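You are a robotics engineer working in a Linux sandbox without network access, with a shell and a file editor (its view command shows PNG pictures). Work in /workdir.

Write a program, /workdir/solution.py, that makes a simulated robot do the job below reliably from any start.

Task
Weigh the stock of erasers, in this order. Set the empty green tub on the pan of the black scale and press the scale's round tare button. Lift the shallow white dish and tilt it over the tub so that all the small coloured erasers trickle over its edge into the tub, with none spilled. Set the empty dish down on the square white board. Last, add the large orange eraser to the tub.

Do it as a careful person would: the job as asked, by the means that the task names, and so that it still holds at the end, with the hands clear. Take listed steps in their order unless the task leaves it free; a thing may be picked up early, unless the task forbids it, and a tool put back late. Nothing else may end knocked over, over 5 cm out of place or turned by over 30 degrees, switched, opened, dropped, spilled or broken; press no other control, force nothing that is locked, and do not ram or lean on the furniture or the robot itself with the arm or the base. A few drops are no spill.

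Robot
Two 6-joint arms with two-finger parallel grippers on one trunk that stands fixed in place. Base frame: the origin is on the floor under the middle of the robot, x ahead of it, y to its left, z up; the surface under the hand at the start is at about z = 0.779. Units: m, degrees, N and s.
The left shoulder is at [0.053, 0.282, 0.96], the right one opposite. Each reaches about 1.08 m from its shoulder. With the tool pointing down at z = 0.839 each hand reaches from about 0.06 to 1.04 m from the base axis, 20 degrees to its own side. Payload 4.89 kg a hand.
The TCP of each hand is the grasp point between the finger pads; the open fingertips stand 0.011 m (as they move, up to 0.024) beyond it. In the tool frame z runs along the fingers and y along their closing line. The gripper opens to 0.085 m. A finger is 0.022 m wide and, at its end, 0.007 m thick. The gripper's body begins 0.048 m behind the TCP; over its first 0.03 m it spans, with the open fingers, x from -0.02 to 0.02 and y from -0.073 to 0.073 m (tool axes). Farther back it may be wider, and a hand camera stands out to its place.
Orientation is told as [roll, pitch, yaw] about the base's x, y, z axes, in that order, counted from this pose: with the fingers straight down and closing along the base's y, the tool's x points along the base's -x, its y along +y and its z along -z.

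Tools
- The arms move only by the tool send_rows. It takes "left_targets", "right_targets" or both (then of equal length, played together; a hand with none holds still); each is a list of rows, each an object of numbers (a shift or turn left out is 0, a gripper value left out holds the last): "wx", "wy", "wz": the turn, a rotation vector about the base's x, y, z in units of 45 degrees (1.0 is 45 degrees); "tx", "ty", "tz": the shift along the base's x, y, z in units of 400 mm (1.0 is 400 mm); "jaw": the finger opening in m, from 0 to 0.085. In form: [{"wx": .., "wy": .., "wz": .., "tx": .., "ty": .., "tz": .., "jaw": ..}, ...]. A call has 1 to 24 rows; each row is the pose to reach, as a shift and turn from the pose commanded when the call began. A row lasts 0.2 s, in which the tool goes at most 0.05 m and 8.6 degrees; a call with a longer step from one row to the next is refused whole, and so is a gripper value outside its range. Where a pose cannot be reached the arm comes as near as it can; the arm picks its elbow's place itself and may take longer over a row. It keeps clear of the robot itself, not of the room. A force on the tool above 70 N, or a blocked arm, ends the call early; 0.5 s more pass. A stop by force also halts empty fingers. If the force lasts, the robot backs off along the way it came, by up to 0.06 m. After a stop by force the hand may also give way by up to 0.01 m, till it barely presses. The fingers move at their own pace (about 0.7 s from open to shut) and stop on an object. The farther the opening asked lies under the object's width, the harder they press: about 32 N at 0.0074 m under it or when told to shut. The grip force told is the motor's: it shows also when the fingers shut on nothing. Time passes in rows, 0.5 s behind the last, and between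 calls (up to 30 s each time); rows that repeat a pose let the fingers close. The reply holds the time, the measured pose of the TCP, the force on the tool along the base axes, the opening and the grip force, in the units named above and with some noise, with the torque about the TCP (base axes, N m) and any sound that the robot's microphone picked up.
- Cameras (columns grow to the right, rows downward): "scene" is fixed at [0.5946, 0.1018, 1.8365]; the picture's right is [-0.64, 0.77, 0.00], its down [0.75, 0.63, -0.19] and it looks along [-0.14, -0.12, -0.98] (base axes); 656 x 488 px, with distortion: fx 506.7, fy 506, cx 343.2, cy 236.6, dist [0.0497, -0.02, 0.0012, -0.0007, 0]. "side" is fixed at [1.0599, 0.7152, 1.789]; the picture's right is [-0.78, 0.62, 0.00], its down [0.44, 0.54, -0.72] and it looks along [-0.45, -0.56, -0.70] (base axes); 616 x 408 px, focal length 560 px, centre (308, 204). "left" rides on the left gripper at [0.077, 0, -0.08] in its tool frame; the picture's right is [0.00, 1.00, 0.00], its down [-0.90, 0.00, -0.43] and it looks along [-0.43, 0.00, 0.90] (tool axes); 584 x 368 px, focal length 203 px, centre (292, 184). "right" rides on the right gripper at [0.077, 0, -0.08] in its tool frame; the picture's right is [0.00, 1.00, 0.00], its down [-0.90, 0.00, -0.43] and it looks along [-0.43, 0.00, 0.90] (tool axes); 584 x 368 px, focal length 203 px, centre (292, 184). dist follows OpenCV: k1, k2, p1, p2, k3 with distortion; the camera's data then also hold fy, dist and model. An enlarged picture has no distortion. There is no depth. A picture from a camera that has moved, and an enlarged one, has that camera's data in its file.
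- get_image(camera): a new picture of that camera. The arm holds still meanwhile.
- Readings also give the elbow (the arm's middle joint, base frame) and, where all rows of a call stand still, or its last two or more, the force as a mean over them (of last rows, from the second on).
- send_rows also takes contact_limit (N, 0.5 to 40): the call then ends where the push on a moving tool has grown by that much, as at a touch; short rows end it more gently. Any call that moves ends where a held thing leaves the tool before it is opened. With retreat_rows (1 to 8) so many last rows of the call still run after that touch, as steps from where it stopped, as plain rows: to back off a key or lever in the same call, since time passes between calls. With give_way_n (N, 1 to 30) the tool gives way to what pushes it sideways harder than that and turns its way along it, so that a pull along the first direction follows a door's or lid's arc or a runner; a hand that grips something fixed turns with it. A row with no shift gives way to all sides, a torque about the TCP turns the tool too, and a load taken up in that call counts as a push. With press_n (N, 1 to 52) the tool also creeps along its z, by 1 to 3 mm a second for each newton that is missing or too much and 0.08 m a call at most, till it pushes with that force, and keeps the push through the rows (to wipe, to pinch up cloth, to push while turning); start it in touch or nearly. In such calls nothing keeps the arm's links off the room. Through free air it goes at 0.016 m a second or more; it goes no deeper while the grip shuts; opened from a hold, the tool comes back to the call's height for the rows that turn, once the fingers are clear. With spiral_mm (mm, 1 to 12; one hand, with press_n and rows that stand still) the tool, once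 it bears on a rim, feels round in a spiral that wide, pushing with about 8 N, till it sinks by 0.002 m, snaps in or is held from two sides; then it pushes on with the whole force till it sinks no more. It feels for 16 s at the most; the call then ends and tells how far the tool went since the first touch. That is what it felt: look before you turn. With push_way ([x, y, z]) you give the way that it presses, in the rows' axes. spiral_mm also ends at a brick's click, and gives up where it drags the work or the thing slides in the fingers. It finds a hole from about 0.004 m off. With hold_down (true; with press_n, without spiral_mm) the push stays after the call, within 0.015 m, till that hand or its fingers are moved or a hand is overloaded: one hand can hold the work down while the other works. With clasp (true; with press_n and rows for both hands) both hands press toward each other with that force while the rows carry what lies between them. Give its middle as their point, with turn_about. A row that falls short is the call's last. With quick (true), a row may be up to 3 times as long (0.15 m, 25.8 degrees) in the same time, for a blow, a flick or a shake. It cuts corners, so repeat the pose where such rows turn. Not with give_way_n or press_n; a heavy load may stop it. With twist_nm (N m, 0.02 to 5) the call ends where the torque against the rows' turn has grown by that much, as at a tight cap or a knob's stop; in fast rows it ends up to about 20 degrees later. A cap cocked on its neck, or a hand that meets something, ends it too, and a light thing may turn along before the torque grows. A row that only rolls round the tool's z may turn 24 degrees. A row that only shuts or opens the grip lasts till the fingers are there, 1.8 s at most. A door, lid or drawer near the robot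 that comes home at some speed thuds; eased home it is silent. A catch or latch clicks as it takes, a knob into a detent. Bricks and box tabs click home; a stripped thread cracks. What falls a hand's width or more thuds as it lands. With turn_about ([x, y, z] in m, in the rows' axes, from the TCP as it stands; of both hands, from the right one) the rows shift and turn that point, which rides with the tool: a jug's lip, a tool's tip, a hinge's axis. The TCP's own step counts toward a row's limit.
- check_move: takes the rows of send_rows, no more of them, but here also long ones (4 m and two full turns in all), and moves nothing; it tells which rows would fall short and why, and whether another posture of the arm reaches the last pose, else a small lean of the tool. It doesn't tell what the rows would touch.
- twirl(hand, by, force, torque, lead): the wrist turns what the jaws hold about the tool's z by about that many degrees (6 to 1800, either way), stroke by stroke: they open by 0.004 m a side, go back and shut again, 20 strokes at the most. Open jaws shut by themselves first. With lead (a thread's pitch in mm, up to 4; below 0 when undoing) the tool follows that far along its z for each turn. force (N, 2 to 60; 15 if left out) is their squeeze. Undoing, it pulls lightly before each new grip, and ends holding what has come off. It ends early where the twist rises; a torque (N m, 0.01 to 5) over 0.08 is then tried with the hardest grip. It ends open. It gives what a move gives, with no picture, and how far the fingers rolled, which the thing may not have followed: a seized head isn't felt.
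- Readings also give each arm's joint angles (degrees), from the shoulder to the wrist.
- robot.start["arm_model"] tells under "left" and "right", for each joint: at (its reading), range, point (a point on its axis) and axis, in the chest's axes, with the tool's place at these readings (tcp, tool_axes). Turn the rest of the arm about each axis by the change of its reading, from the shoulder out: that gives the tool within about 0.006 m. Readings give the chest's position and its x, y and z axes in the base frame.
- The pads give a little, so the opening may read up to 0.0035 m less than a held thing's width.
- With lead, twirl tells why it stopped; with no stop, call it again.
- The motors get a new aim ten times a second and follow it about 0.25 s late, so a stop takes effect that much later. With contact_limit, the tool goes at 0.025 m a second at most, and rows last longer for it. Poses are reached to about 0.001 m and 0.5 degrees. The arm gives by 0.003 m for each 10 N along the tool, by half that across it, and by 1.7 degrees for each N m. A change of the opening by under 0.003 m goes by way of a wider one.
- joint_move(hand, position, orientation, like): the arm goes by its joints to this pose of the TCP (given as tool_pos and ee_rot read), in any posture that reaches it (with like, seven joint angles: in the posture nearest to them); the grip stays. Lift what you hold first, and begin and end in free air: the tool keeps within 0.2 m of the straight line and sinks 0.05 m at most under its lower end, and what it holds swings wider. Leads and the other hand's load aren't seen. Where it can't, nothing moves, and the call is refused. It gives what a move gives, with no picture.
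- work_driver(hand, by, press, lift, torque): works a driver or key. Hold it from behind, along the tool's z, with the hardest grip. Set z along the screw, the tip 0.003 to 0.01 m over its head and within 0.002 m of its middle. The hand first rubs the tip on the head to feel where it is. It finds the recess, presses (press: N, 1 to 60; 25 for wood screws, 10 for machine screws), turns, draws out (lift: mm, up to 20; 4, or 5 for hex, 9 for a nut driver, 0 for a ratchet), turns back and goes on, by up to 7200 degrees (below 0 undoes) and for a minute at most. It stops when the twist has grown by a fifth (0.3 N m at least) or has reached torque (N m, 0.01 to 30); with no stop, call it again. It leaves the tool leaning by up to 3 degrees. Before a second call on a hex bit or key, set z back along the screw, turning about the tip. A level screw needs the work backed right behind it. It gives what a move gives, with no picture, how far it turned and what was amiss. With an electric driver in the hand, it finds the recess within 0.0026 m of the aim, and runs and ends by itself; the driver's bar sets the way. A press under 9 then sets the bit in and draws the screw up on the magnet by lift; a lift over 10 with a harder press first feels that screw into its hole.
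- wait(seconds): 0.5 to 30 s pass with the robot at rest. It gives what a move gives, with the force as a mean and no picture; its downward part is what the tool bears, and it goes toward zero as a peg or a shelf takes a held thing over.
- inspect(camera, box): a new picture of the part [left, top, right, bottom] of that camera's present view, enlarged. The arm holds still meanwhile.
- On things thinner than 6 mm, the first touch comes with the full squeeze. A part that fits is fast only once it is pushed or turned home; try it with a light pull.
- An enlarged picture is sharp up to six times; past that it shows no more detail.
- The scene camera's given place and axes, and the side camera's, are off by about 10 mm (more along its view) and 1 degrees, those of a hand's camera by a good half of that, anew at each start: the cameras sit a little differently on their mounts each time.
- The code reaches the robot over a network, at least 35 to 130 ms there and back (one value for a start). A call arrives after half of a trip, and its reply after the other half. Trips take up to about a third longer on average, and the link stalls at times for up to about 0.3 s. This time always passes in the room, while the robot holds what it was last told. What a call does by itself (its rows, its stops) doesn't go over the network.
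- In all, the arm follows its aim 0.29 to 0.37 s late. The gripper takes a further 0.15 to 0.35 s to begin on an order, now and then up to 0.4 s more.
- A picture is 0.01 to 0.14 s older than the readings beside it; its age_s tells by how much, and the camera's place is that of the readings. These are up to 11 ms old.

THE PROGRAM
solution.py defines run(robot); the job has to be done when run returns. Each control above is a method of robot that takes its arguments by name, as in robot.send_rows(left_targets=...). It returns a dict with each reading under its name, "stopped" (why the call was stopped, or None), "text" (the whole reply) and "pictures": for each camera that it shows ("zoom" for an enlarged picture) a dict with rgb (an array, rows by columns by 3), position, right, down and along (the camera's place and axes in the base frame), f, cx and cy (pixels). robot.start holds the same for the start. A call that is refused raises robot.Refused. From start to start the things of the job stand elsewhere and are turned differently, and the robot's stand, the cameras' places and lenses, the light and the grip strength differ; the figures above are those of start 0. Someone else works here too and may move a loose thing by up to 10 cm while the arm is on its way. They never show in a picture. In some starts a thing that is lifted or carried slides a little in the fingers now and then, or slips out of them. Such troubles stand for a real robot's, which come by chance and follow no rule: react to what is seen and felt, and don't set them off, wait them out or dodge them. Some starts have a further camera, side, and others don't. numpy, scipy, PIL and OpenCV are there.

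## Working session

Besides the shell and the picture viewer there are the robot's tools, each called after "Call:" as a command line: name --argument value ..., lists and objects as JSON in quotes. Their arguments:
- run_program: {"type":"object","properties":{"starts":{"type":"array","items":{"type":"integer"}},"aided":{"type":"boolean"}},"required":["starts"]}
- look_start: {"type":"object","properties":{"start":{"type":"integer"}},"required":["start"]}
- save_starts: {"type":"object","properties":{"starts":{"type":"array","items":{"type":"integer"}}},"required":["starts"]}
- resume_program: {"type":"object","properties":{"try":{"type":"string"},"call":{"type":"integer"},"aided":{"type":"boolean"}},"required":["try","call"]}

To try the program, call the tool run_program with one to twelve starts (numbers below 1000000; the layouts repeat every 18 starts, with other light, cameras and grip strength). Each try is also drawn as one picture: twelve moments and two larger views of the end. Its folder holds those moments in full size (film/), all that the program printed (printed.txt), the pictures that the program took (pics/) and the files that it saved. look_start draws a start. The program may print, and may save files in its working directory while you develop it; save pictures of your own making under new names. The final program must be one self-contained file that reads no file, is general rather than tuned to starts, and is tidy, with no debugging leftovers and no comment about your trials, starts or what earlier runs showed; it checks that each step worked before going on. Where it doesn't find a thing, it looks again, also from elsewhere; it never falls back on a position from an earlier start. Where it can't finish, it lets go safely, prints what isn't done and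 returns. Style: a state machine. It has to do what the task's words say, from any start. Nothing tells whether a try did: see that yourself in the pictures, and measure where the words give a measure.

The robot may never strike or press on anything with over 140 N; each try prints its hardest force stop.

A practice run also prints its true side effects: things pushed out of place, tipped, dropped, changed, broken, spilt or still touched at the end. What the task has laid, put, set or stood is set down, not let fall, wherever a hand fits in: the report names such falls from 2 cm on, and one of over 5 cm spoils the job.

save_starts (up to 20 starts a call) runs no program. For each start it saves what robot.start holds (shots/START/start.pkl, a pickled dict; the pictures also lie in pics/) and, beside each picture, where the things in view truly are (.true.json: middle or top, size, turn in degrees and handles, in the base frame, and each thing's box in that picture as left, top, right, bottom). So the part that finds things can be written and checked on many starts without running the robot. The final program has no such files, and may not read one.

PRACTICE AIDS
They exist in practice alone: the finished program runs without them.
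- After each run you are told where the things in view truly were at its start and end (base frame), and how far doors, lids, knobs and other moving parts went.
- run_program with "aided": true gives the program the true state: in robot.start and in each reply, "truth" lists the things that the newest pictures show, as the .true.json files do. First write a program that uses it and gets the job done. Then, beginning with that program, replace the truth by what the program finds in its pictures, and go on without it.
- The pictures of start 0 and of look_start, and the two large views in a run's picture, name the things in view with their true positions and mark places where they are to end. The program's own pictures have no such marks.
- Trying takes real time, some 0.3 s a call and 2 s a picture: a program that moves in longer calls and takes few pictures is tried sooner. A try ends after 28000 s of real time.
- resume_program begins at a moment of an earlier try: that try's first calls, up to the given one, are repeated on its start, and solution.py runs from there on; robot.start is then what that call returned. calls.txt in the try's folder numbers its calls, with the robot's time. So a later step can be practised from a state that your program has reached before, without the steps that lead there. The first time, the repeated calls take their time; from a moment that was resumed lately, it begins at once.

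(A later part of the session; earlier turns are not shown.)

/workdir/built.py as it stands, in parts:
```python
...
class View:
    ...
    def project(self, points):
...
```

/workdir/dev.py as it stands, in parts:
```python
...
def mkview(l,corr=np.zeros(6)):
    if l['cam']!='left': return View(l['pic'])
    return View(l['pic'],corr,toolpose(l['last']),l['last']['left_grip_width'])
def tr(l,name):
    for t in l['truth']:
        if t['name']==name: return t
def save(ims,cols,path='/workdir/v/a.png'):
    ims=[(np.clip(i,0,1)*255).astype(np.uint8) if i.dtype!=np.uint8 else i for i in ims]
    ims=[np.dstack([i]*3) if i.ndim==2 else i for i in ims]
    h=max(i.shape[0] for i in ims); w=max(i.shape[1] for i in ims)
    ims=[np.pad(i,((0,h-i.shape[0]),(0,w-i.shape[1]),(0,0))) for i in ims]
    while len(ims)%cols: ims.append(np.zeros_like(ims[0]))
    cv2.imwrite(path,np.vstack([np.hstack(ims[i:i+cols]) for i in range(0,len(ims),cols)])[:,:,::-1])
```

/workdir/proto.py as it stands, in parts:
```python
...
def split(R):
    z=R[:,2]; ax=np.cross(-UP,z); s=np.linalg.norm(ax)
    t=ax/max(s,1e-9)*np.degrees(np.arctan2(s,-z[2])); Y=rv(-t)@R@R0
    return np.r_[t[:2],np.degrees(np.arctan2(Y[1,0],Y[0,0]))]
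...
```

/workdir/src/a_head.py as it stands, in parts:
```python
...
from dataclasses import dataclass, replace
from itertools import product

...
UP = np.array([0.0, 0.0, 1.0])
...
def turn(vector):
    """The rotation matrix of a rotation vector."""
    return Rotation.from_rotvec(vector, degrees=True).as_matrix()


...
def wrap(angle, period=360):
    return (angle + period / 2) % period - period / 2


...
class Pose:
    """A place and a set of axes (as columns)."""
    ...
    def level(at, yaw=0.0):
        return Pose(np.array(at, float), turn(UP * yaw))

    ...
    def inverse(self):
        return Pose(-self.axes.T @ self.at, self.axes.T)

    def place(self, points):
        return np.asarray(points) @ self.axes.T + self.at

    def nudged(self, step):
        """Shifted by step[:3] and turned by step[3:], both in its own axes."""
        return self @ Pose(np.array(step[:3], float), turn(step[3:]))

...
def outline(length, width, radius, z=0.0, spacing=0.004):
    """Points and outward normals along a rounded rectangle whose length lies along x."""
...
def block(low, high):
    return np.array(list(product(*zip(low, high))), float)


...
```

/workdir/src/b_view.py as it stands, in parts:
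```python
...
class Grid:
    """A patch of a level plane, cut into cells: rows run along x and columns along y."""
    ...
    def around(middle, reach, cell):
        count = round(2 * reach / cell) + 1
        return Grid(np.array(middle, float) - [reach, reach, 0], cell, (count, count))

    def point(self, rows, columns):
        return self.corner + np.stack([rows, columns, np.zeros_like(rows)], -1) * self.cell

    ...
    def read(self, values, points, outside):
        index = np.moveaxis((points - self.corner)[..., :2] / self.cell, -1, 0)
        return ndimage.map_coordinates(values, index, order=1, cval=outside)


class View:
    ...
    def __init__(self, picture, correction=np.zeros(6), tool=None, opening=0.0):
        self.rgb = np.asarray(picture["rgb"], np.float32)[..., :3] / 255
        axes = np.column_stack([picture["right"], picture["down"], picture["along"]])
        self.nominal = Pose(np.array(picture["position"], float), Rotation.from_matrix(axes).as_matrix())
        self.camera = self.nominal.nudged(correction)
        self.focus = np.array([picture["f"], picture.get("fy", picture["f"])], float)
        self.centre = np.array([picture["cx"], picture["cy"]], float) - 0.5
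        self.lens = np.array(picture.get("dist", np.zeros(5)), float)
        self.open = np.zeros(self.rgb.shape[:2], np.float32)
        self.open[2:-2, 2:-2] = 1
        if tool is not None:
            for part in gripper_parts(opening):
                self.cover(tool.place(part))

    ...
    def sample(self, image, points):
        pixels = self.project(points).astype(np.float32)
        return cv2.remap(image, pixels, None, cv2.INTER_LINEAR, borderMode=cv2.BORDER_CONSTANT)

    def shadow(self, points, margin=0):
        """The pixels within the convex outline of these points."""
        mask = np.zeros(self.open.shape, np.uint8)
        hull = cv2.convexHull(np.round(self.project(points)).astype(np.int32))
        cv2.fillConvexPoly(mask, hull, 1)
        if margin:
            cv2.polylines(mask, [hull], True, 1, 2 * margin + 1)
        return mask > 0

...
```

View /workdir/v/a.png

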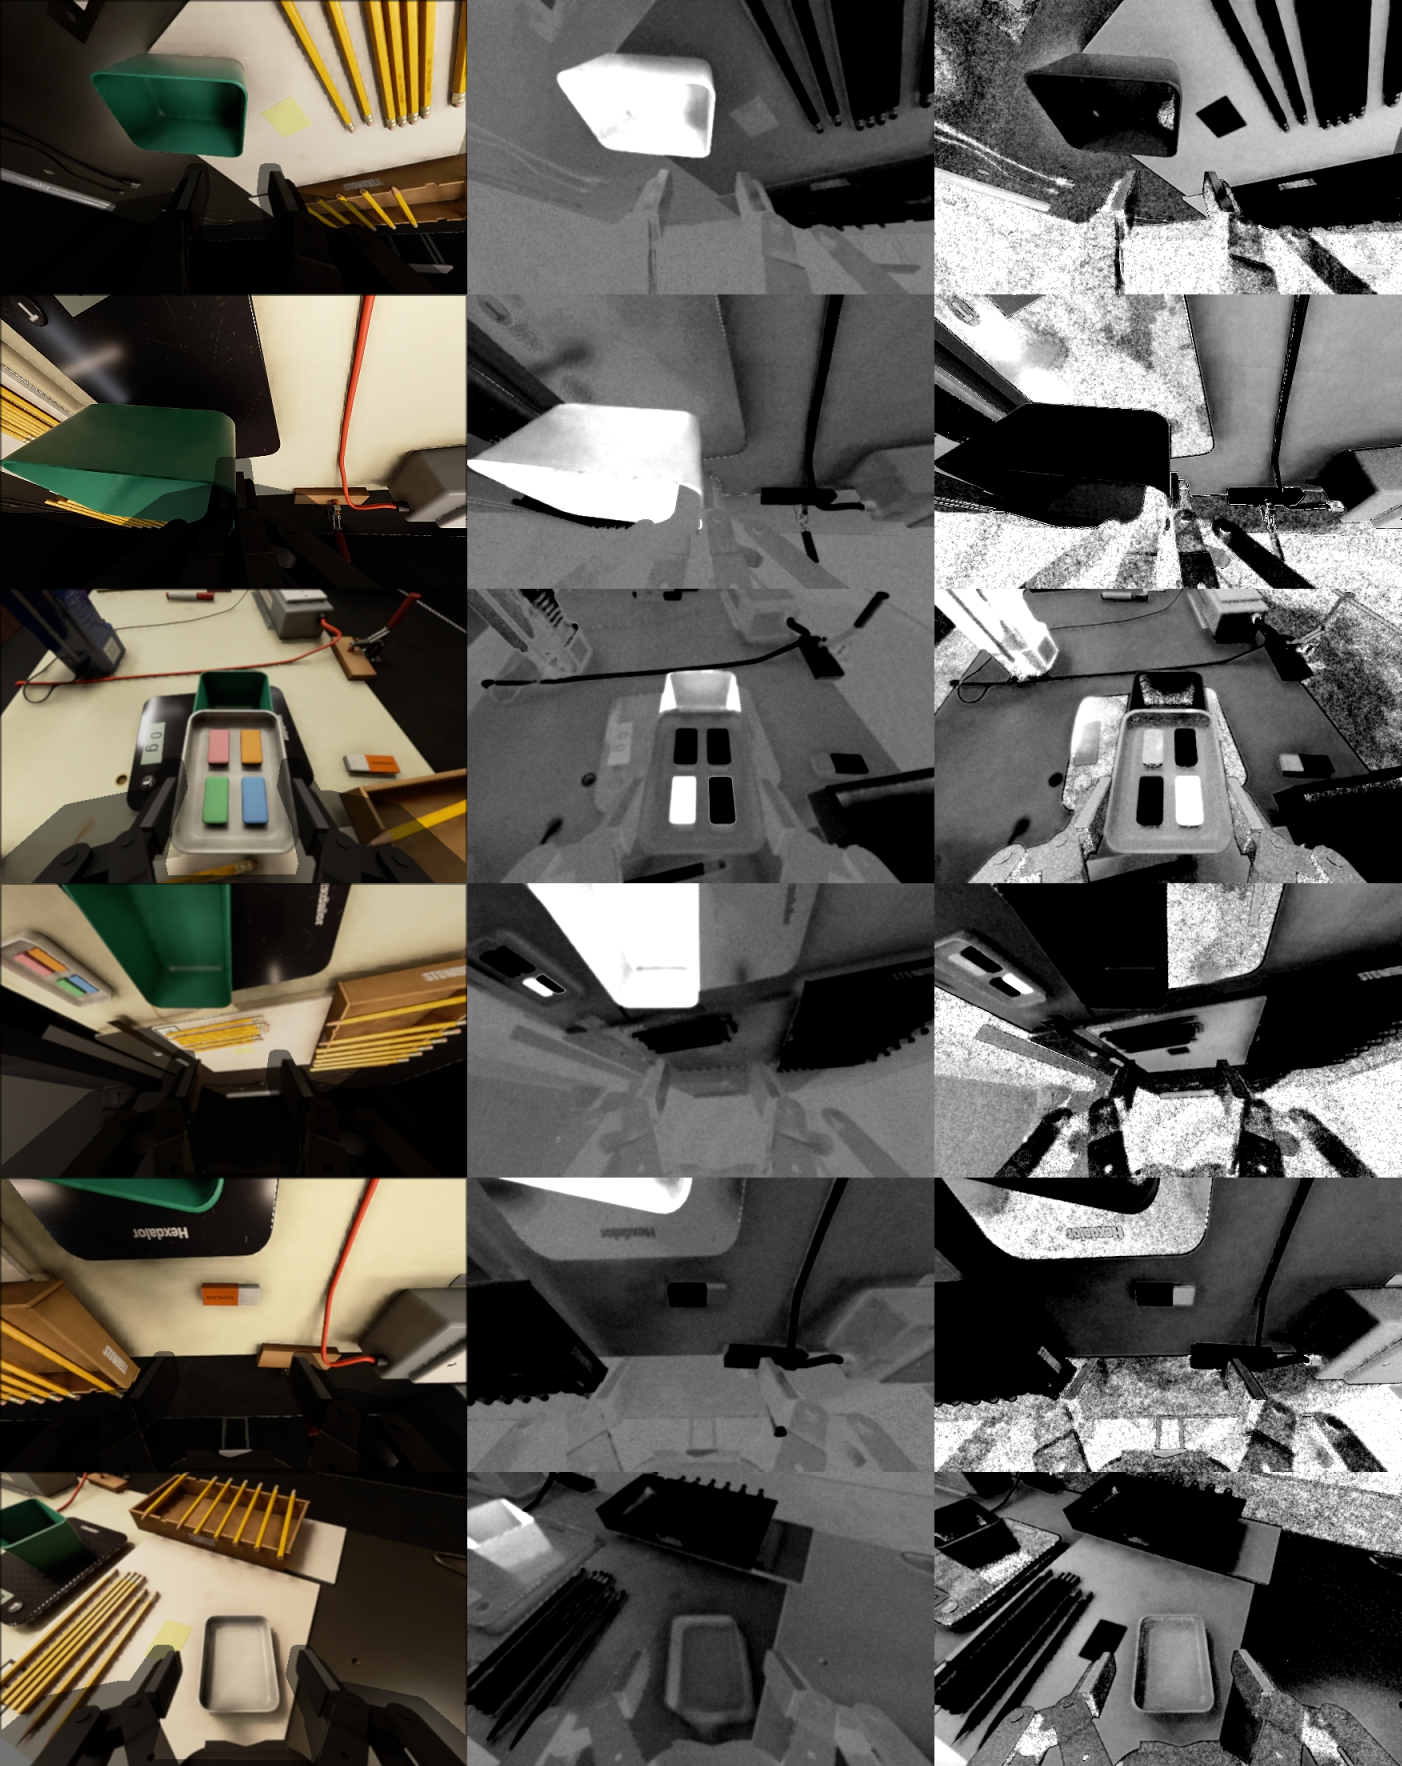

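```bash
cd /workdir && python - <<'E'
import re
s=open('src/b_view.py').read()
s=s.replace('''        self.rgb = np.asarray(picture["rgb"], np.float32)[..., :3] / 255
''','''        self.rgb = np.asarray(picture["rgb"], np.float32)[..., :3] / 255
        red, green, blue = cv2.split(self.rgb)
        self.channels = {"light": np.log(blue + 0.05), "orange": red - green,
                         "green": np.minimum(np.minimum(green - red, 2 * (green - blue)), 0.1),
                         "white": np.log((blue + 0.05) / (green + 0.05))}
''')
s=s.replace('''    def shadow(self''','''    def colours(self, points):
        """Hue, saturation and value at these points; black where the camera does not see them."""
        rgb = self.sample(self.rgb * self.open[..., None], points)
        return cv2.split(cv2.cvtColor(rgb, cv2.COLOR_RGB2HSV))

    def shadow(self''')
open('src/b_view.py','w').write(s)
E
cat > src/c_fit.py <<'E'


# ---------------------------------------------------------------- fitting shapes to pictures

LEVEL = np.array([0.05, 0.05, 0, 0, 0, 30.0])
ANY_HEIGHT = np.array([0.05, 0.05, 0.01, 0, 0, 30.0])
ANY_POSE = np.array([0.01, 0.01, 0.01, 8.0, 8.0, 8.0])


@dataclass(frozen=True)
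class Shape:
    """How a thing shows in one channel: lines(eye) gives points and directions, the brighter side on their left."""
    channel: str
    contrast: float
    lines: Callable
    ridge: bool = False


@dataclass(frozen=True)
class Match:
    pose: Pose
    seen: float      # the share of the shape's lines that is in view
    agree: float     # the share of those that the picture bears out


def ring(length, width, radius, shift=(0, 0, 0), dark_inside=False):
    points, normals = outline(length, width, radius)
    return points + shift, np.cross(UP, normals) * (-1 if dark_inside else 1)


def silhouette(corners, eye):
    """The outline of a convex body as seen from the eye."""
    sights = (corners - eye) @ Rotation.align_vectors([corners.mean(0) - eye], [UP])[0].as_matrix()
    flat = sights[:, :2] / np.maximum(sights[:, 2:], 1e-4)
    loop = corners[cv2.convexHull(flat.astype(np.float32), clockwise=True, returnPoints=False)[:, 0]]
    sides = np.roll(loop, -1, 0) - loop
    ends = np.cumsum(np.linalg.norm(sides, axis=1))
    stations = (np.arange(100) + 0.5) / 100 * ends[-1]
    side = np.searchsorted(ends, stations)
    along = sides[side] / np.linalg.norm(sides[side], axis=1, keepdims=True)
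    return loop[side] + sides[side] - along * (ends[side] - stations)[:, None], along


def trace(view, shape, pose, reach):
    """Search up to reach pixels across each line of the shape for the edge in the picture."""
    eye = pose.inverse().place(view.camera.at)
    points, along = shape.lines(eye)
    across = np.cross(along, points - eye)
    across /= np.linalg.norm(across, axis=1, keepdims=True)
    pixel = np.linalg.norm(points - eye, axis=1) / view.focus[0]
    offsets = np.linspace(-1, 1, 65) * (reach + 4)
    probes = pose.place(points[:, None] + (across * pixel[:, None])[:, None] * offsets[:, None])
    blur = max(1.0, reach / 10) / (offsets[1] - offsets[0])
    order = 2 if shape.ridge else 1
    profile = view.sample(view.channels[shape.channel], probes)
    response = ndimage.gaussian_filter1d(profile, blur, 1, order, mode="nearest") * (-blur ** 2 if shape.ridge else blur)
    free = ndimage.minimum_filter1d(view.sample(view.open, probes), int(4 * blur) | 1, 1) > 0.9
    best = np.argmax(response * free * np.exp(-0.5 * (offsets / reach) ** 2), 1)
    found = (response * free)[np.arange(len(points)), best] > shape.contrast
    return np.column_stack([points, across, pixel, offsets[best], found, free[:, 32]])


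def fit(views, shape, pose, freedom=LEVEL, reach=12):
    """Pull the pose onto the shape's lines in the pictures; freedom says how far it may go each way."""
    for span in np.geomspace(reach, 2, 7).tolist() + [2, 2]:
        rows = np.concatenate([trace(view, shape, pose, span) for view in views])
        points, across, (pixel, offset, found, free) = rows[:, :3], rows[:, 3:6], rows[:, 6:].T
        effect = np.c_[across, np.radians(np.cross(points, across))] * freedom / pixel[:, None]
        step = np.zeros(6)
        for tolerance in (span, span / 2, span / 3):
            weights = found * free / (1 + ((effect @ step - offset) / tolerance) ** 2) ** 2
            step = np.linalg.solve(effect.T * weights @ effect + np.eye(6) * span ** 2, effect.T * weights @ offset)
        pose = pose.nudged(step * freedom)
    close = np.abs(effect @ step - offset) < 1.5
    return Match(pose, free.mean(), (found * free * close).sum() / max(free.sum(), 1))


def best_fit(views, shape, guesses, freedom=LEVEL, reach=12, seen=0.5, agree=0.7):
    """The pose that the pictures bear out best among the guesses, or None if they bear out none."""
    matches = [fit(views, shape, guess, freedom, reach) for guess in guesses]
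    matches = [match for match in matches if match.seen >= seen and match.agree >= agree]
    return max(matches, key=lambda match: match.agree).pose if matches else None


def sweep(grid, values, points, weights, turns, count=4):
    """The level poses at which the weighted points gather the most from a map, best first."""
    reach = int(np.linalg.norm(points[:, :2], axis=1).max() / grid.cell) + 1
    scores = []
    for yaw in turns:
        kernel = np.zeros((2 * reach + 1,) * 2, np.float32)
        cells = np.round(points @ turn(UP * yaw).T / grid.cell).astype(int) + reach
        np.add.at(kernel, (cells[:, 0], cells[:, 1]), weights)
        scores.append(cv2.filter2D(values, -1, kernel, borderType=cv2.BORDER_CONSTANT))
    scores = np.array(scores)
    peaks = np.argwhere(scores == ndimage.maximum_filter(scores, 7, mode=("wrap", "nearest", "nearest")))
    peaks = peaks[np.argsort(-scores[tuple(peaks.T)])[:count]]
    return [Pose.level(grid.point(row, column), turns[index]) for index, row, column in peaks]


def blobs(grid, mask, smallest, largest):
    """The middles of the mask's patches whose area lies between the two sizes, largest first."""
    _, _, stats, middles = cv2.connectedComponentsWithStats(mask.astype(np.uint8))
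    areas = stats[1:, cv2.CC_STAT_AREA] * grid.cell ** 2
    return [grid.point(*middles[1 + index, ::-1]) for index in np.argsort(-areas) if smallest <= areas[index] <= largest]
E
cat > src/d_things.py <<'E'


# ---------------------------------------------------------------- the things of the job
# Each thing's frame has x along its length and its origin in the middle of its top.

TUB_SIZE = np.array([0.115, 0.085, 0.055])
TUB_BODY = np.r_[outline(0.115, 0.085, 0.012)[0], outline(0.105, 0.075, 0.011, -0.055)[0]]
TUB = Shape("green", 0.006, partial(silhouette, TUB_BODY))

DISH_SIZE = np.array([0.1, 0.075, 0.02])
DISH_BODY = np.r_[outline(0.1, 0.075, 0.012)[0], outline(0.1, 0.075, 0.012, -0.02)[0]]
DISH_RIM = ring(0.098, 0.073, 0.011)
DISH = Shape("light", 0.01, lambda eye: DISH_RIM, ridge=True)

ERASER_SIZE = np.array([0.062, 0.022, 0.012])
SLEEVE_BODY = block((-0.03, -0.0112, -0.012), (0.007, 0.0112, 0))
SLEEVE = Shape("orange", 0.025, partial(silhouette, SLEEVE_BODY))

SCALE_SIZE = np.array([0.22, 0.168, 0.018])
PAN_MIDDLE = np.array([0.018, 0, 0])
DISPLAY_MIDDLE = np.array([-0.086, 0, 0])
BUTTON_TOP = np.array([-0.086, -0.055, 0.003])
SCALE_EDGE = ring(0.22, 0.168, 0.02, dark_inside=True)
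DISPLAY_EDGE = ring(0.026, 0.062, 0.0005, DISPLAY_MIDDLE)


def scale_lines(eye):
    points, along = SCALE_EDGE
    side_shows = (np.cross(UP, along) * (eye - points)).sum(1) > 0
    return np.r_[points - np.outer(side_shows, UP * 0.014), DISPLAY_EDGE[0]], np.r_[along, DISPLAY_EDGE[1]]


SCALE = Shape("light", 0.08, scale_lines)
DISPLAY = Shape("light", 0.05, lambda eye: DISPLAY_EDGE)

BOARD_SIDE = 0.305
BOARD_EDGE = ring(BOARD_SIDE, BOARD_SIDE, 0.001)
BOARD = Shape("light", 0.02, lambda eye: BOARD_EDGE)

WORK_MIDDLE = np.array([0.65, 0.0, 0.0])


def work_area(height, cell):
    return Grid.around(WORK_MIDDLE + UP * height, 0.6, cell)


def brightness(views, grid):
    """From -1 (black) to 1 (as light as the desk), and 0 where unseen; glare is taken out by the darkest view."""
    maps = []
    for view in views:
        seen = view.sample(view.open, grid.points()) > 0.9
        value = view.sample(view.rgb[..., 2].copy(), grid.points())
        maps.append(np.where(seen, value / (np.percentile(value[seen], 90) if seen.any() else 1), np.inf))
    darkest = np.min(maps, 0)
    return np.where(np.isfinite(darkest), np.clip(4 * darkest - 1.6, -1, 1), 0).astype(np.float32)


def find_scale(views, height, freedom=LEVEL):
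    grid = work_area(height, 0.005)
    border, body = outline(0.24, 0.188, 0.03)[0], outline(0.2, 0.148, 0.01)[0]
    display = outline(0.012, 0.046, 0.001)[0] + DISPLAY_MIDDLE
    weights = np.r_[np.ones(len(border)), -np.ones(len(body)), np.ones(len(display))]
    guesses = sweep(grid, brightness(views, grid), np.r_[border, body, display], weights, range(0, 360, 6))
    return best_fit(views, SCALE, guesses, freedom, reach=8, agree=0.6)


def find_board(views, height):
    grid = work_area(height, 0.005)
    border = outline(BOARD_SIDE + 0.02, BOARD_SIDE + 0.02, 0.001)[0]
    body = np.concatenate([outline(side, side, 0.001, spacing=0.008)[0] for side in (0.285, 0.2, 0.1)])
    weights = np.r_[-np.ones(len(border)), np.ones(len(body))]
    guesses = sweep(grid, brightness(views, grid), np.r_[border, body], weights, range(0, 90, 3), count=2)
    return best_fit(views, BOARD, guesses, ANY_HEIGHT, reach=8, agree=0.5)


def find_tub(view, floor):
    grid = work_area(floor + TUB_SIZE[2] / 2, 0.003)
    green = view.sample(view.channels["green"] * view.open, grid.points()) > 0.03
    guesses = [Pose.level(middle + UP * TUB_SIZE[2] / 2, yaw)
               for middle in blobs(grid, green, 0.003, 0.08)[:2] for yaw in (0, 45, 90, 135)]
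    return best_fit([view], TUB, guesses, ANY_HEIGHT, reach=40)


def find_dish(view, floor, near=None):
    grid = work_area(floor + DISH_SIZE[2], 0.002) if near is None else Grid.around(near, 0.2, 0.0015)
    light = view.sample(view.channels["light"], grid.points())
    seen = ndimage.minimum_filter(view.sample(view.open, grid.points()), 7) > 0.9
    ridges = np.clip(cv2.GaussianBlur(light, (0, 0), 0.8) - cv2.GaussianBlur(light, (0, 0), 2.4), -0.03, 0.03) * seen
    rim, wall = DISH_RIM[0], outline(0.088, 0.063, 0.006)[0]
    guesses = sweep(grid, ridges, np.r_[rim, wall], np.r_[np.ones(len(rim)), np.full(len(wall), -0.5)], range(0, 180, 4))
    return best_fit([view], DISH, guesses, ANY_HEIGHT, reach=4, seen=0.6)


def find_eraser(view, floor):
    grid = work_area(floor + ERASER_SIZE[2] / 2, 0.0015)
    hue, saturation, value = view.colours(grid.points())
    orange = (hue > 17) & (hue < 31) & (saturation > 0.5) & (value > 0.3)
    found = []
    for middle in blobs(grid, orange, 0.0004, 0.0025)[:6]:
        guesses = [Pose.level(middle + UP * ERASER_SIZE[2] / 2, yaw).nudged([0.0115, 0, 0, 0, 0, 0]) for yaw in (0, 60, 120)]
        pose = best_fit([view], SLEEVE, guesses, LEVEL, reach=12, seen=0.8)
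        if pose is not None:
            ends = [pose, pose.nudged([-0.023, 0, 0, 0, 0, 180])]
            bare = block((0.013, -0.005, 0), (0.025, 0.005, 0))[None]
            white = [view.sample(view.channels["white"], end.place(bare)).mean() for end in ends]
            found.append((abs(white[0] - white[1]), ends[int(np.argmax(white))]))
    return found
E
sed -i 's/^from itertools import product/from functools import partial\nfrom itertools import product\nfrom typing import Callable/' src/a_head.py
cat > t_find.py <<'E'
from dev import *
import S
C=pickle.load(open('cal004.pkl','rb'))
what=sys.argv[1]
def err(p,t,dz,per):
    c=np.array(t.get('centre',t.get('top')))
    return '%s %.0f'%(np.round((p.at-c-UP*dz)*1000,1),wrap(p.yaw-t['yaw'],per))
for s in (0,1,5,10,14,15):
    L=pickle.load(open(f'runs/004_start{s}/log.pkl','rb'))
    for i,l in enumerate(L):
        v=mkview(l,C[s]); t0=time.time()
        if what=='tub' and (t:=tr(l,'small parts tub')) and l['tag'] in('survey','tub','tubset','end'):
            p=find_tub(v,0.78); m=p and fit([v],TUB,p,ANY_HEIGHT,2)
            print(s,i,l['tag'],p and (err(p,t,0.0275,180),round(m.seen,2),round(m.agree,2)),round(time.time()-t0,1))
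        if what=='dish' and (t:=tr(l,'eraser dish')) and l['tag'] in('survey','dish','dishset'):
            p=find_dish(v,t['centre'][2]-0.01); m=p and fit([v],DISH,p,ANY_HEIGHT,2)
            print(s,i,l['tag'],p and (err(p,t,0.01,180),round(m.seen,2),round(m.agree,2)),round(time.time()-t0,1))
        if what=='eraser' and (t:=tr(l,'eraser')) and l['tag'] in('survey','eraser'):
            ps=find_eraser(v,0.76)
            print(s,i,l['tag'],[(round(float(w),2),err(p,t,0.006,360),round(float(fit([v],SLEEVE,p,LEVEL,2).agree),2)) for w,p in ps],round(time.time()-t0,1))
        if what=='scale' and (t:=tr(l,'kitchen scale pan')) and l['tag'] in('survey',):
            p=find_scale([v],0.778); m=p and fit([v],SCALE,p,LEVEL,2)
            print(s,i,l['tag'],p and (err(p.nudged([.018,0,0,0,0,-90]),t,0,360),round(m.seen,2),round(m.agree,2)),round(time.time()-t0,1))
        if what=='board' and (t:=tr(l,'square work board')) and l['tag'] in('survey',):
            p=find_board([v],0.785); m=p and fit([v],BOARD,p,LEVEL,2)
            print(s,i,l['tag'],p and (err(p,t,0.003,90),round(m.seen,2),round(m.agree,2)),round(time.time()-t0,1))
E
python t_find.py tub | sed 's/np.float64//g'
```

```text
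0 0 survey ('[ 2.9  5.1 -2.8] -0', (1.0), (1.0)) 0.1
0 1 survey ('[-0.4 -4.4 -2.6] -0', (0.76), (1.0)) 0.1
0 2 survey ('[ -0.6 -11.1  -8.1] -1', (0.77), (1.0)) 0.1
0 3 survey None 0.0
0 4 survey None 0.0
0 5 survey ('[  0.  -12.5  -5.5] -1', (1.0), (0.99)) 0.1
0 6 survey None 0.0
0 7 survey None 0.0
0 8 tub ('[ 1.8 -1.6 -0.4] -1', (1.0), (0.97)) 0.1
0 11 tubset ('[ 1.8 -0.8  0.2] -2', (1.0), (1.0)) 0.1
0 28 end ('[0.4 0.2 2.1] 0', (1.0), (0.97)) 0.1
0 29 end ('[-1.1 -0.5  6.7] 0', (1.0), (1.0)) 0.1
1 0 survey ('[-11.1   2.   17.5] 0', (1.0), (1.0)) 0.2
1 1 survey ('[-0.5 -3.8 -3.7] -1', (1.0), (1.0)) 0.1
1 2 survey ('[  3.3 -11.8  -8.7] -1', (1.0), (1.0)) 0.1
1 3 survey None 0.0
1 4 survey ('[  2.3 -16.3  -9.6] 0', (0.75), (1.0)) 0.1
1 5 survey ('[  5.5 -14.9  -9.1] -0', (0.65), (0.94)) 0.1
1 6 survey ('[  4.1 -12.6  -7. ] 0', (0.51), (1.0)) 0.1
1 7 survey None 0.0
1 8 tub ('[-2.2 -4.  -2.9] -1', (1.0), (0.81)) 0.1
1 11 tubset ('[ 2.  -1.5 -0.9] -1', (1.0), (0.93)) 0.1
1 28 end ('[ 0.5 -0.2  0.6] 0', (1.0), (1.0)) 0.1
1 29 end ('[ 0.3 -0.4  0.6] 0', (1.0), (1.0)) 0.1
5 0 survey ('[ 9.1 -7.3 -7.9] 2', (1.0), (1.0)) 0.2
5 1 survey ('[  8.2 -12.8 -19.6] 1', (1.0), (1.0)) 0.1
5 2 survey ('[  8.5 -15.4 -10.9] -0', (1.0), (1.0)) 0.1
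5 3 survey None 0.0
5 4 survey ('[  4.1 -15.8  -7.8] -0', (1.0), (1.0)) 0.1
5 5 survey None 0.1
5 6 survey ('[ 10.6 -14.6  -7.6] -0', (0.93), (0.99)) 0.1
5 7 survey None 0.0
5 8 tub ('[-0.1 -3.9 -1. ] -1', (1.0), (0.98)) 0.1
5 11 tubset ('[ 2.5 -1.  -0.6] -1', (1.0), (1.0)) 0.1
5 28 end ('[ 0.6 -1.9 -0.1] 2', (1.0), (0.83)) 0.1
5 29 end ('[ 1.3 -2.8 -0.1] -1', (1.0), (0.87)) 0.1
10 0 survey ('[ -5.5 -14.3 -19.8] 1', (1.0), (0.98)) 0.2
10 1 survey ('[ 6.7 -7.7 -8.8] 2', (1.0), (1.0)) 0.1
10 2 survey ('[  7.5 -11.2  -6.4] 1', (0.67), (1.0)) 0.1
10 3 survey None 0.0
10 4 survey ('[  7.3 -14.8  -7.2] 0', (1.0), (1.0)) 0.1
10 5 survey None 0.1
10 6 survey ('[  8.2 -10.8  -4.5] 0', (1.0), (1.0)) 0.1
10 7 survey None 0.0
10 8 tub ('[ 2.  -1.1 -0.9] -0', (1.0), (1.0)) 0.1
10 11 tubset ('[ 1.4 -0.8 -1.1] -2', (1.0), (0.98)) 0.1
10 28 end ('[ 0.1 -0.1  0.2] 1', (1.0), (0.88)) 0.1
10 29 end ('[ 7.2  1.9 -6.5] -1', (1.0), (0.8)) 0.1
14 0 survey ('[-17.6   6.1  20.6] -0', (1.0), (1.0)) 0.2
14 1 survey ('[ 2.7 -4.  -0.3] -1', (1.0), (0.99)) 0.1
14 2 survey ('[ 5.4 -9.8 -6.6] 0', (1.0), (1.0)) 0.1
14 3 survey None 0.0
14 4 survey ('[  4.7 -14.5  -7.9] -0', (1.0), (1.0)) 0.1
14 5 survey None 0.1
14 6 survey ('[ 4.2 -8.8 -4.4] 1', (0.92), (1.0)) 0.1
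14 7 survey None 0.0
14 8 tub ('[ 1.9 -1.6 -1. ] -1', (1.0), (0.97)) 0.1
14 11 tubset ('[-0.2  0.6 -0. ] -1', (1.0), (0.95)) 0.1
14 28 end ('[ 0.5 -0.7 -0.4] 2', (1.0), (0.82)) 0.1
14 29 end ('[ 8.5  2.2 -6.7] -2', (0.94), (0.82)) 0.1
15 0 survey ('[-0.6 15.4  0.6] -1', (1.0), (1.0)) 0.1
15 1 survey ('[ 5.  -8.2 -2.9] -1', (1.0), (1.0)) 0.1
15 2 survey ('[  7.5 -13.7  -5.9] 1', (1.0), (1.0)) 0.1
15 3 survey None 0.0
15 4 survey ('[  7.  -29.6 -13.5] -2', (1.0), (0.97)) 0.1
15 5 survey None 0.0
15 6 survey ('[  8.3 -15.2  -4.5] 0', (0.78), (0.99)) 0.1
15 7 survey None 0.0
15 8 tub ('[ 1.4 -1.9 -0. ] -0', (0.95), (0.98)) 0.1
15 11 tubset ('[-1.8 -0.8 -0.9] 1', (1.0), (0.81)) 0.1
15 28 end ('[ 0.4 -0.3  2.5] 1', (1.0), (0.97)) 0.1
15 29 end ('[-0.6 -0.5  4.3] 1', (0.91), (0.95)) 0.1
```

```bash
cd /workdir && cat > t_dim.py <<'E'
from dev import *
C=pickle.load(open('cal004.pkl','rb'))
R=[];ims=[]
for s in (0,1,5,10,14,15):
    L=pickle.load(open(f'runs/004_start{s}/log.pkl','rb'))
    for i,l in enumerate(L):
        t=tr(l,'small parts tub')
        if not t or l['cam']!='left' or l['tag'] not in('tub','tubset','survey'): continue
        v=mkview(l,C[s]); p=Pose.level(np.array(t['centre'])+UP*0.0275,t['yaw'])
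        r=trace(v,TUB,p,5); r=r[(r[:,8]>0)&(r[:,9]>0)]
        R.append(np.c_[r,np.full(len(r),l['tag']=='survey')])
        if l['tag']=='tub':
            im=cv2.resize((v.rgb*255).astype(np.uint8),None,fx=2,fy=2)
            for q in v.project(p.place(TUB.lines(p.inverse().place(v.camera.at))[0])): cv2.circle(im,tuple(np.round(q*2+0.5).astype(int)),1,(255,0,255),-1)
            ims.append(im[100:460,200:700])
R=np.concatenate(R)
for far in (0,1):
  for nm,m in (('rim',R[:,2]>-0.001),('mid',(R[:,2]<-0.01)&(R[:,2]>-0.045)),('bot',R[:,2]<-0.054)):
    m=m&(R[:,-1]==far); print(far,nm,m.sum(),np.percentile(R[m,7]*R[m,6]*1000,[10,50,90]),np.percentile(R[m,7],[10,50,90]))
save(ims,3)
E
python t_dim.py; python t_find.py dish | sed 's/np.float64//g'
```

```text
0 rim 689 [-0.9542  0.      0.7736] [-1.125   0.      0.8438]
0 mid 174 [-0.2439  0.7643  1.6049] [-0.2812  0.8438  1.9688]
0 bot 243 [1.3566 2.3911 3.1995] [1.4625 2.5312 3.375 ]
1 rim 981 [-2.407  -0.7844  1.103 ] [-1.125  -0.2812  0.5625]
1 mid 384 [0.5542 2.1297 3.779 ] [0.2812 0.8438 1.6875]
1 bot 830 [2.8072 4.2852 6.7922] [1.125  1.9688 3.0938]
0 0 survey ('[ 4.7  5.  -4.1] -0', (1.0), (0.99)) 1.9
0 1 survey ('[ 446.1 -155.9   -0.8] -82', (1.0), (0.89)) 1.5
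0 2 survey ('[ 526.3 -152.4   15.6] -85', (1.0), (0.84)) 1.7
0 3 survey ('[ 1.7 -0.9  2.3] -0', (1.0), (1.0)) 1.5
0 4 survey ('[  -1.2 -181.6   -5.3] 1', (1.0), (0.8)) 1.7
0 5 survey ('[  0.7 -12.5   2.1] 0', (0.75), (1.0)) 1.5
0 6 survey ('[ 493.7 -162.1   12. ] -80', (1.0), (0.96)) 1.6
0 7 survey ('[ 2.2 -0.1  3.4] 0', (1.0), (1.0)) 1.4
0 14 dish ('[ 0.5 -0.3  0.3] -0', (1.0), (1.0)) 1.8
0 22 dishset ('[139.  136.1  -9.5] -25', (1.0), (0.81)) 1.4
0 23 dishset ('[290.4 171.1  -0.4] -17', (0.89), (0.86)) 1.5
1 0 survey ('[-15.1   0.   19.9] 0', (1.0), (1.0)) 1.4
1 1 survey ('[ 441.3 -160.     0.9] -82', (1.0), (0.93)) 1.5
1 2 survey ('[ 180.2 -322.2   12.3] 88', (1.0), (0.84)) 1.4
1 3 survey ('[0.8 0.2 3.2] -0', (1.0), (1.0)) 1.5
1 4 survey ('[0.5 1.8 2.7] -0', (1.0), (1.0)) 1.4
1 5 survey ('[-0.4  1.1  0.3] -0', (1.0), (1.0)) 1.5
1 6 survey ('[ 415.8 -173.3   20.2] -84', (1.0), (0.97)) 1.4
1 7 survey ('[0.9 1.1 2.8] 0', (1.0), (0.95)) 1.5
1 14 dish ('[-0.4  0.2 -0.1] -0', (1.0), (1.0)) 1.6
1 22 dishset ('[88.8 64.9  7.9] 66', (1.0), (0.9)) 1.6
1 23 dishset ('[-0.2  0.3 -0.3] -0', (1.0), (0.99)) 1.4
5 0 survey ('[11.2 -1.5  4.7] -0', (1.0), (1.0)) 1.4
5 1 survey ('[ 0.4 -2.7  3.3] 0', (1.0), (0.99)) 1.5
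5 2 survey ('[ 0.  -1.3 -0. ] 0', (1.0), (1.0)) 1.4
5 3 survey ('[ 0.4 -2.4  1.2] 0', (1.0), (1.0)) 1.5
5 4 survey ('[ 0.3 -0.6  0.3] 0', (1.0), (1.0)) 1.4
5 5 survey ('[  75.6 -180.6    0.8] 2', (1.0), (0.79)) 1.6
5 6 survey ('[ 425.1 -171.8   16.4] -80', (1.0), (0.96)) 1.4
5 7 survey ('[-0.2 -0.8  0.4] -0', (1.0), (1.0)) 1.5
5 14 dish ('[ 0.2 -0.3 -0.6] 0', (1.0), (1.0)) 1.7
5 22 dishset ('[136.9 139.4  -6.8] -25', (1.0), (0.81)) 1.6
5 23 dishset ('[ 1.1 -0.5  0.1] 0', (1.0), (1.0)) 1.4
10 0 survey ('[ 366.8 -295.5   -3.9] 3', (1.0), (0.9)) 1.6
10 1 survey ('[-0.5 -0.8  4.3] 0', (1.0), (1.0)) 1.4
10 2 survey ('[-0.6  0.1  0.7] -0', (1.0), (1.0)) 1.5
10 3 survey ('[-0.3 -0.6  1.7] -0', (1.0), (1.0)) 1.5
10 4 survey ('[-0.5  0.4  0.2] 0', (1.0), (1.0)) 1.6
10 5 survey ('[-341.  -286.7    6.2] 0', (1.0), (0.85)) 1.6
10 6 survey ('[ 483.1 -161.    18.5] -80', (1.0), (0.93)) 1.6
10 7 survey ('[-0.9  0.1  0.7] -0', (1.0), (1.0)) 1.5
10 14 dish ('[-0.4  0.4 -0.6] -0', (1.0), (1.0)) 1.8
10 22 dishset ('[  3.3 175.3  -5.4] -25', (0.99), (0.84)) 1.5
10 23 dishset ('[-0.1  0.4 -0.5] 0', (1.0), (1.0)) 1.5
14 0 survey ('[-24.7  -9.    7. ] 0', (1.0), (0.89)) 1.6
14 1 survey ('[ -8.2 -17.2  -3.4] 2', (1.0), (0.91)) 1.5
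14 2 survey ('[0.6 0.3 0.7] 0', (1.0), (1.0)) 1.7
14 3 survey ('[ 1.5 -2.1  3.3] 0', (1.0), (1.0)) 1.5
14 4 survey ('[ 414.6 -151.     8.4] 2', (1.0), (0.98)) 1.7
14 5 survey ('[ 432.4 -363.7   14.3] -83', (0.94), (0.88)) 1.5
14 6 survey ('[ 448.4 -335.2    5.8] -81', (0.91), (0.93)) 1.5
14 7 survey ('[0.7 0.7 1.2] -0', (1.0), (1.0)) 1.4
14 14 dish ('[0.7 0.8 0. ] -0', (1.0), (1.0)) 1.7
14 22 dishset ('[  9.  178.5  -2.3] -26', (0.95), (0.81)) 1.5
14 23 dishset ('[1.2 0.8 0.7] 0', (1.0), (1.0)) 1.6
15 0 survey ('[ 3.7 17.1 17.3] 0', (1.0), (0.99)) 1.5
15 1 survey ('[1.  0.1 2.5] 1', (1.0), (1.0)) 1.6
15 2 survey ('[-0.1  0.2  0.7] 0', (1.0), (0.99)) 1.5
15 3 survey ('[ 0.1 -1.2  1.5] 0', (1.0), (1.0)) 1.6
15 4 survey ('[0.5 1.  1.8] 0', (1.0), (1.0)) 1.7
15 5 survey ('[ 0.1  0.  -0.2] 0', (1.0), (1.0)) 1.9
15 6 survey ('[ 452.  -371.2    4.1] -82', (1.0), (0.89)) 1.7
15 7 survey ('[-0.3 -0.1  1.9] 0', (0.85), (1.0)) 1.8
15 14 dish ('[ 0.2 -0.3 -0.4] 0', (1.0), (1.0)) 2.1
15 22 dishset ('[ 532.7 -255.9    9.1] -82', (1.0), (0.94)) 1.7
15 23 dishset ('[ 416.  -203.5   21.5] -81', (1.0), (0.88)) 2.0
```

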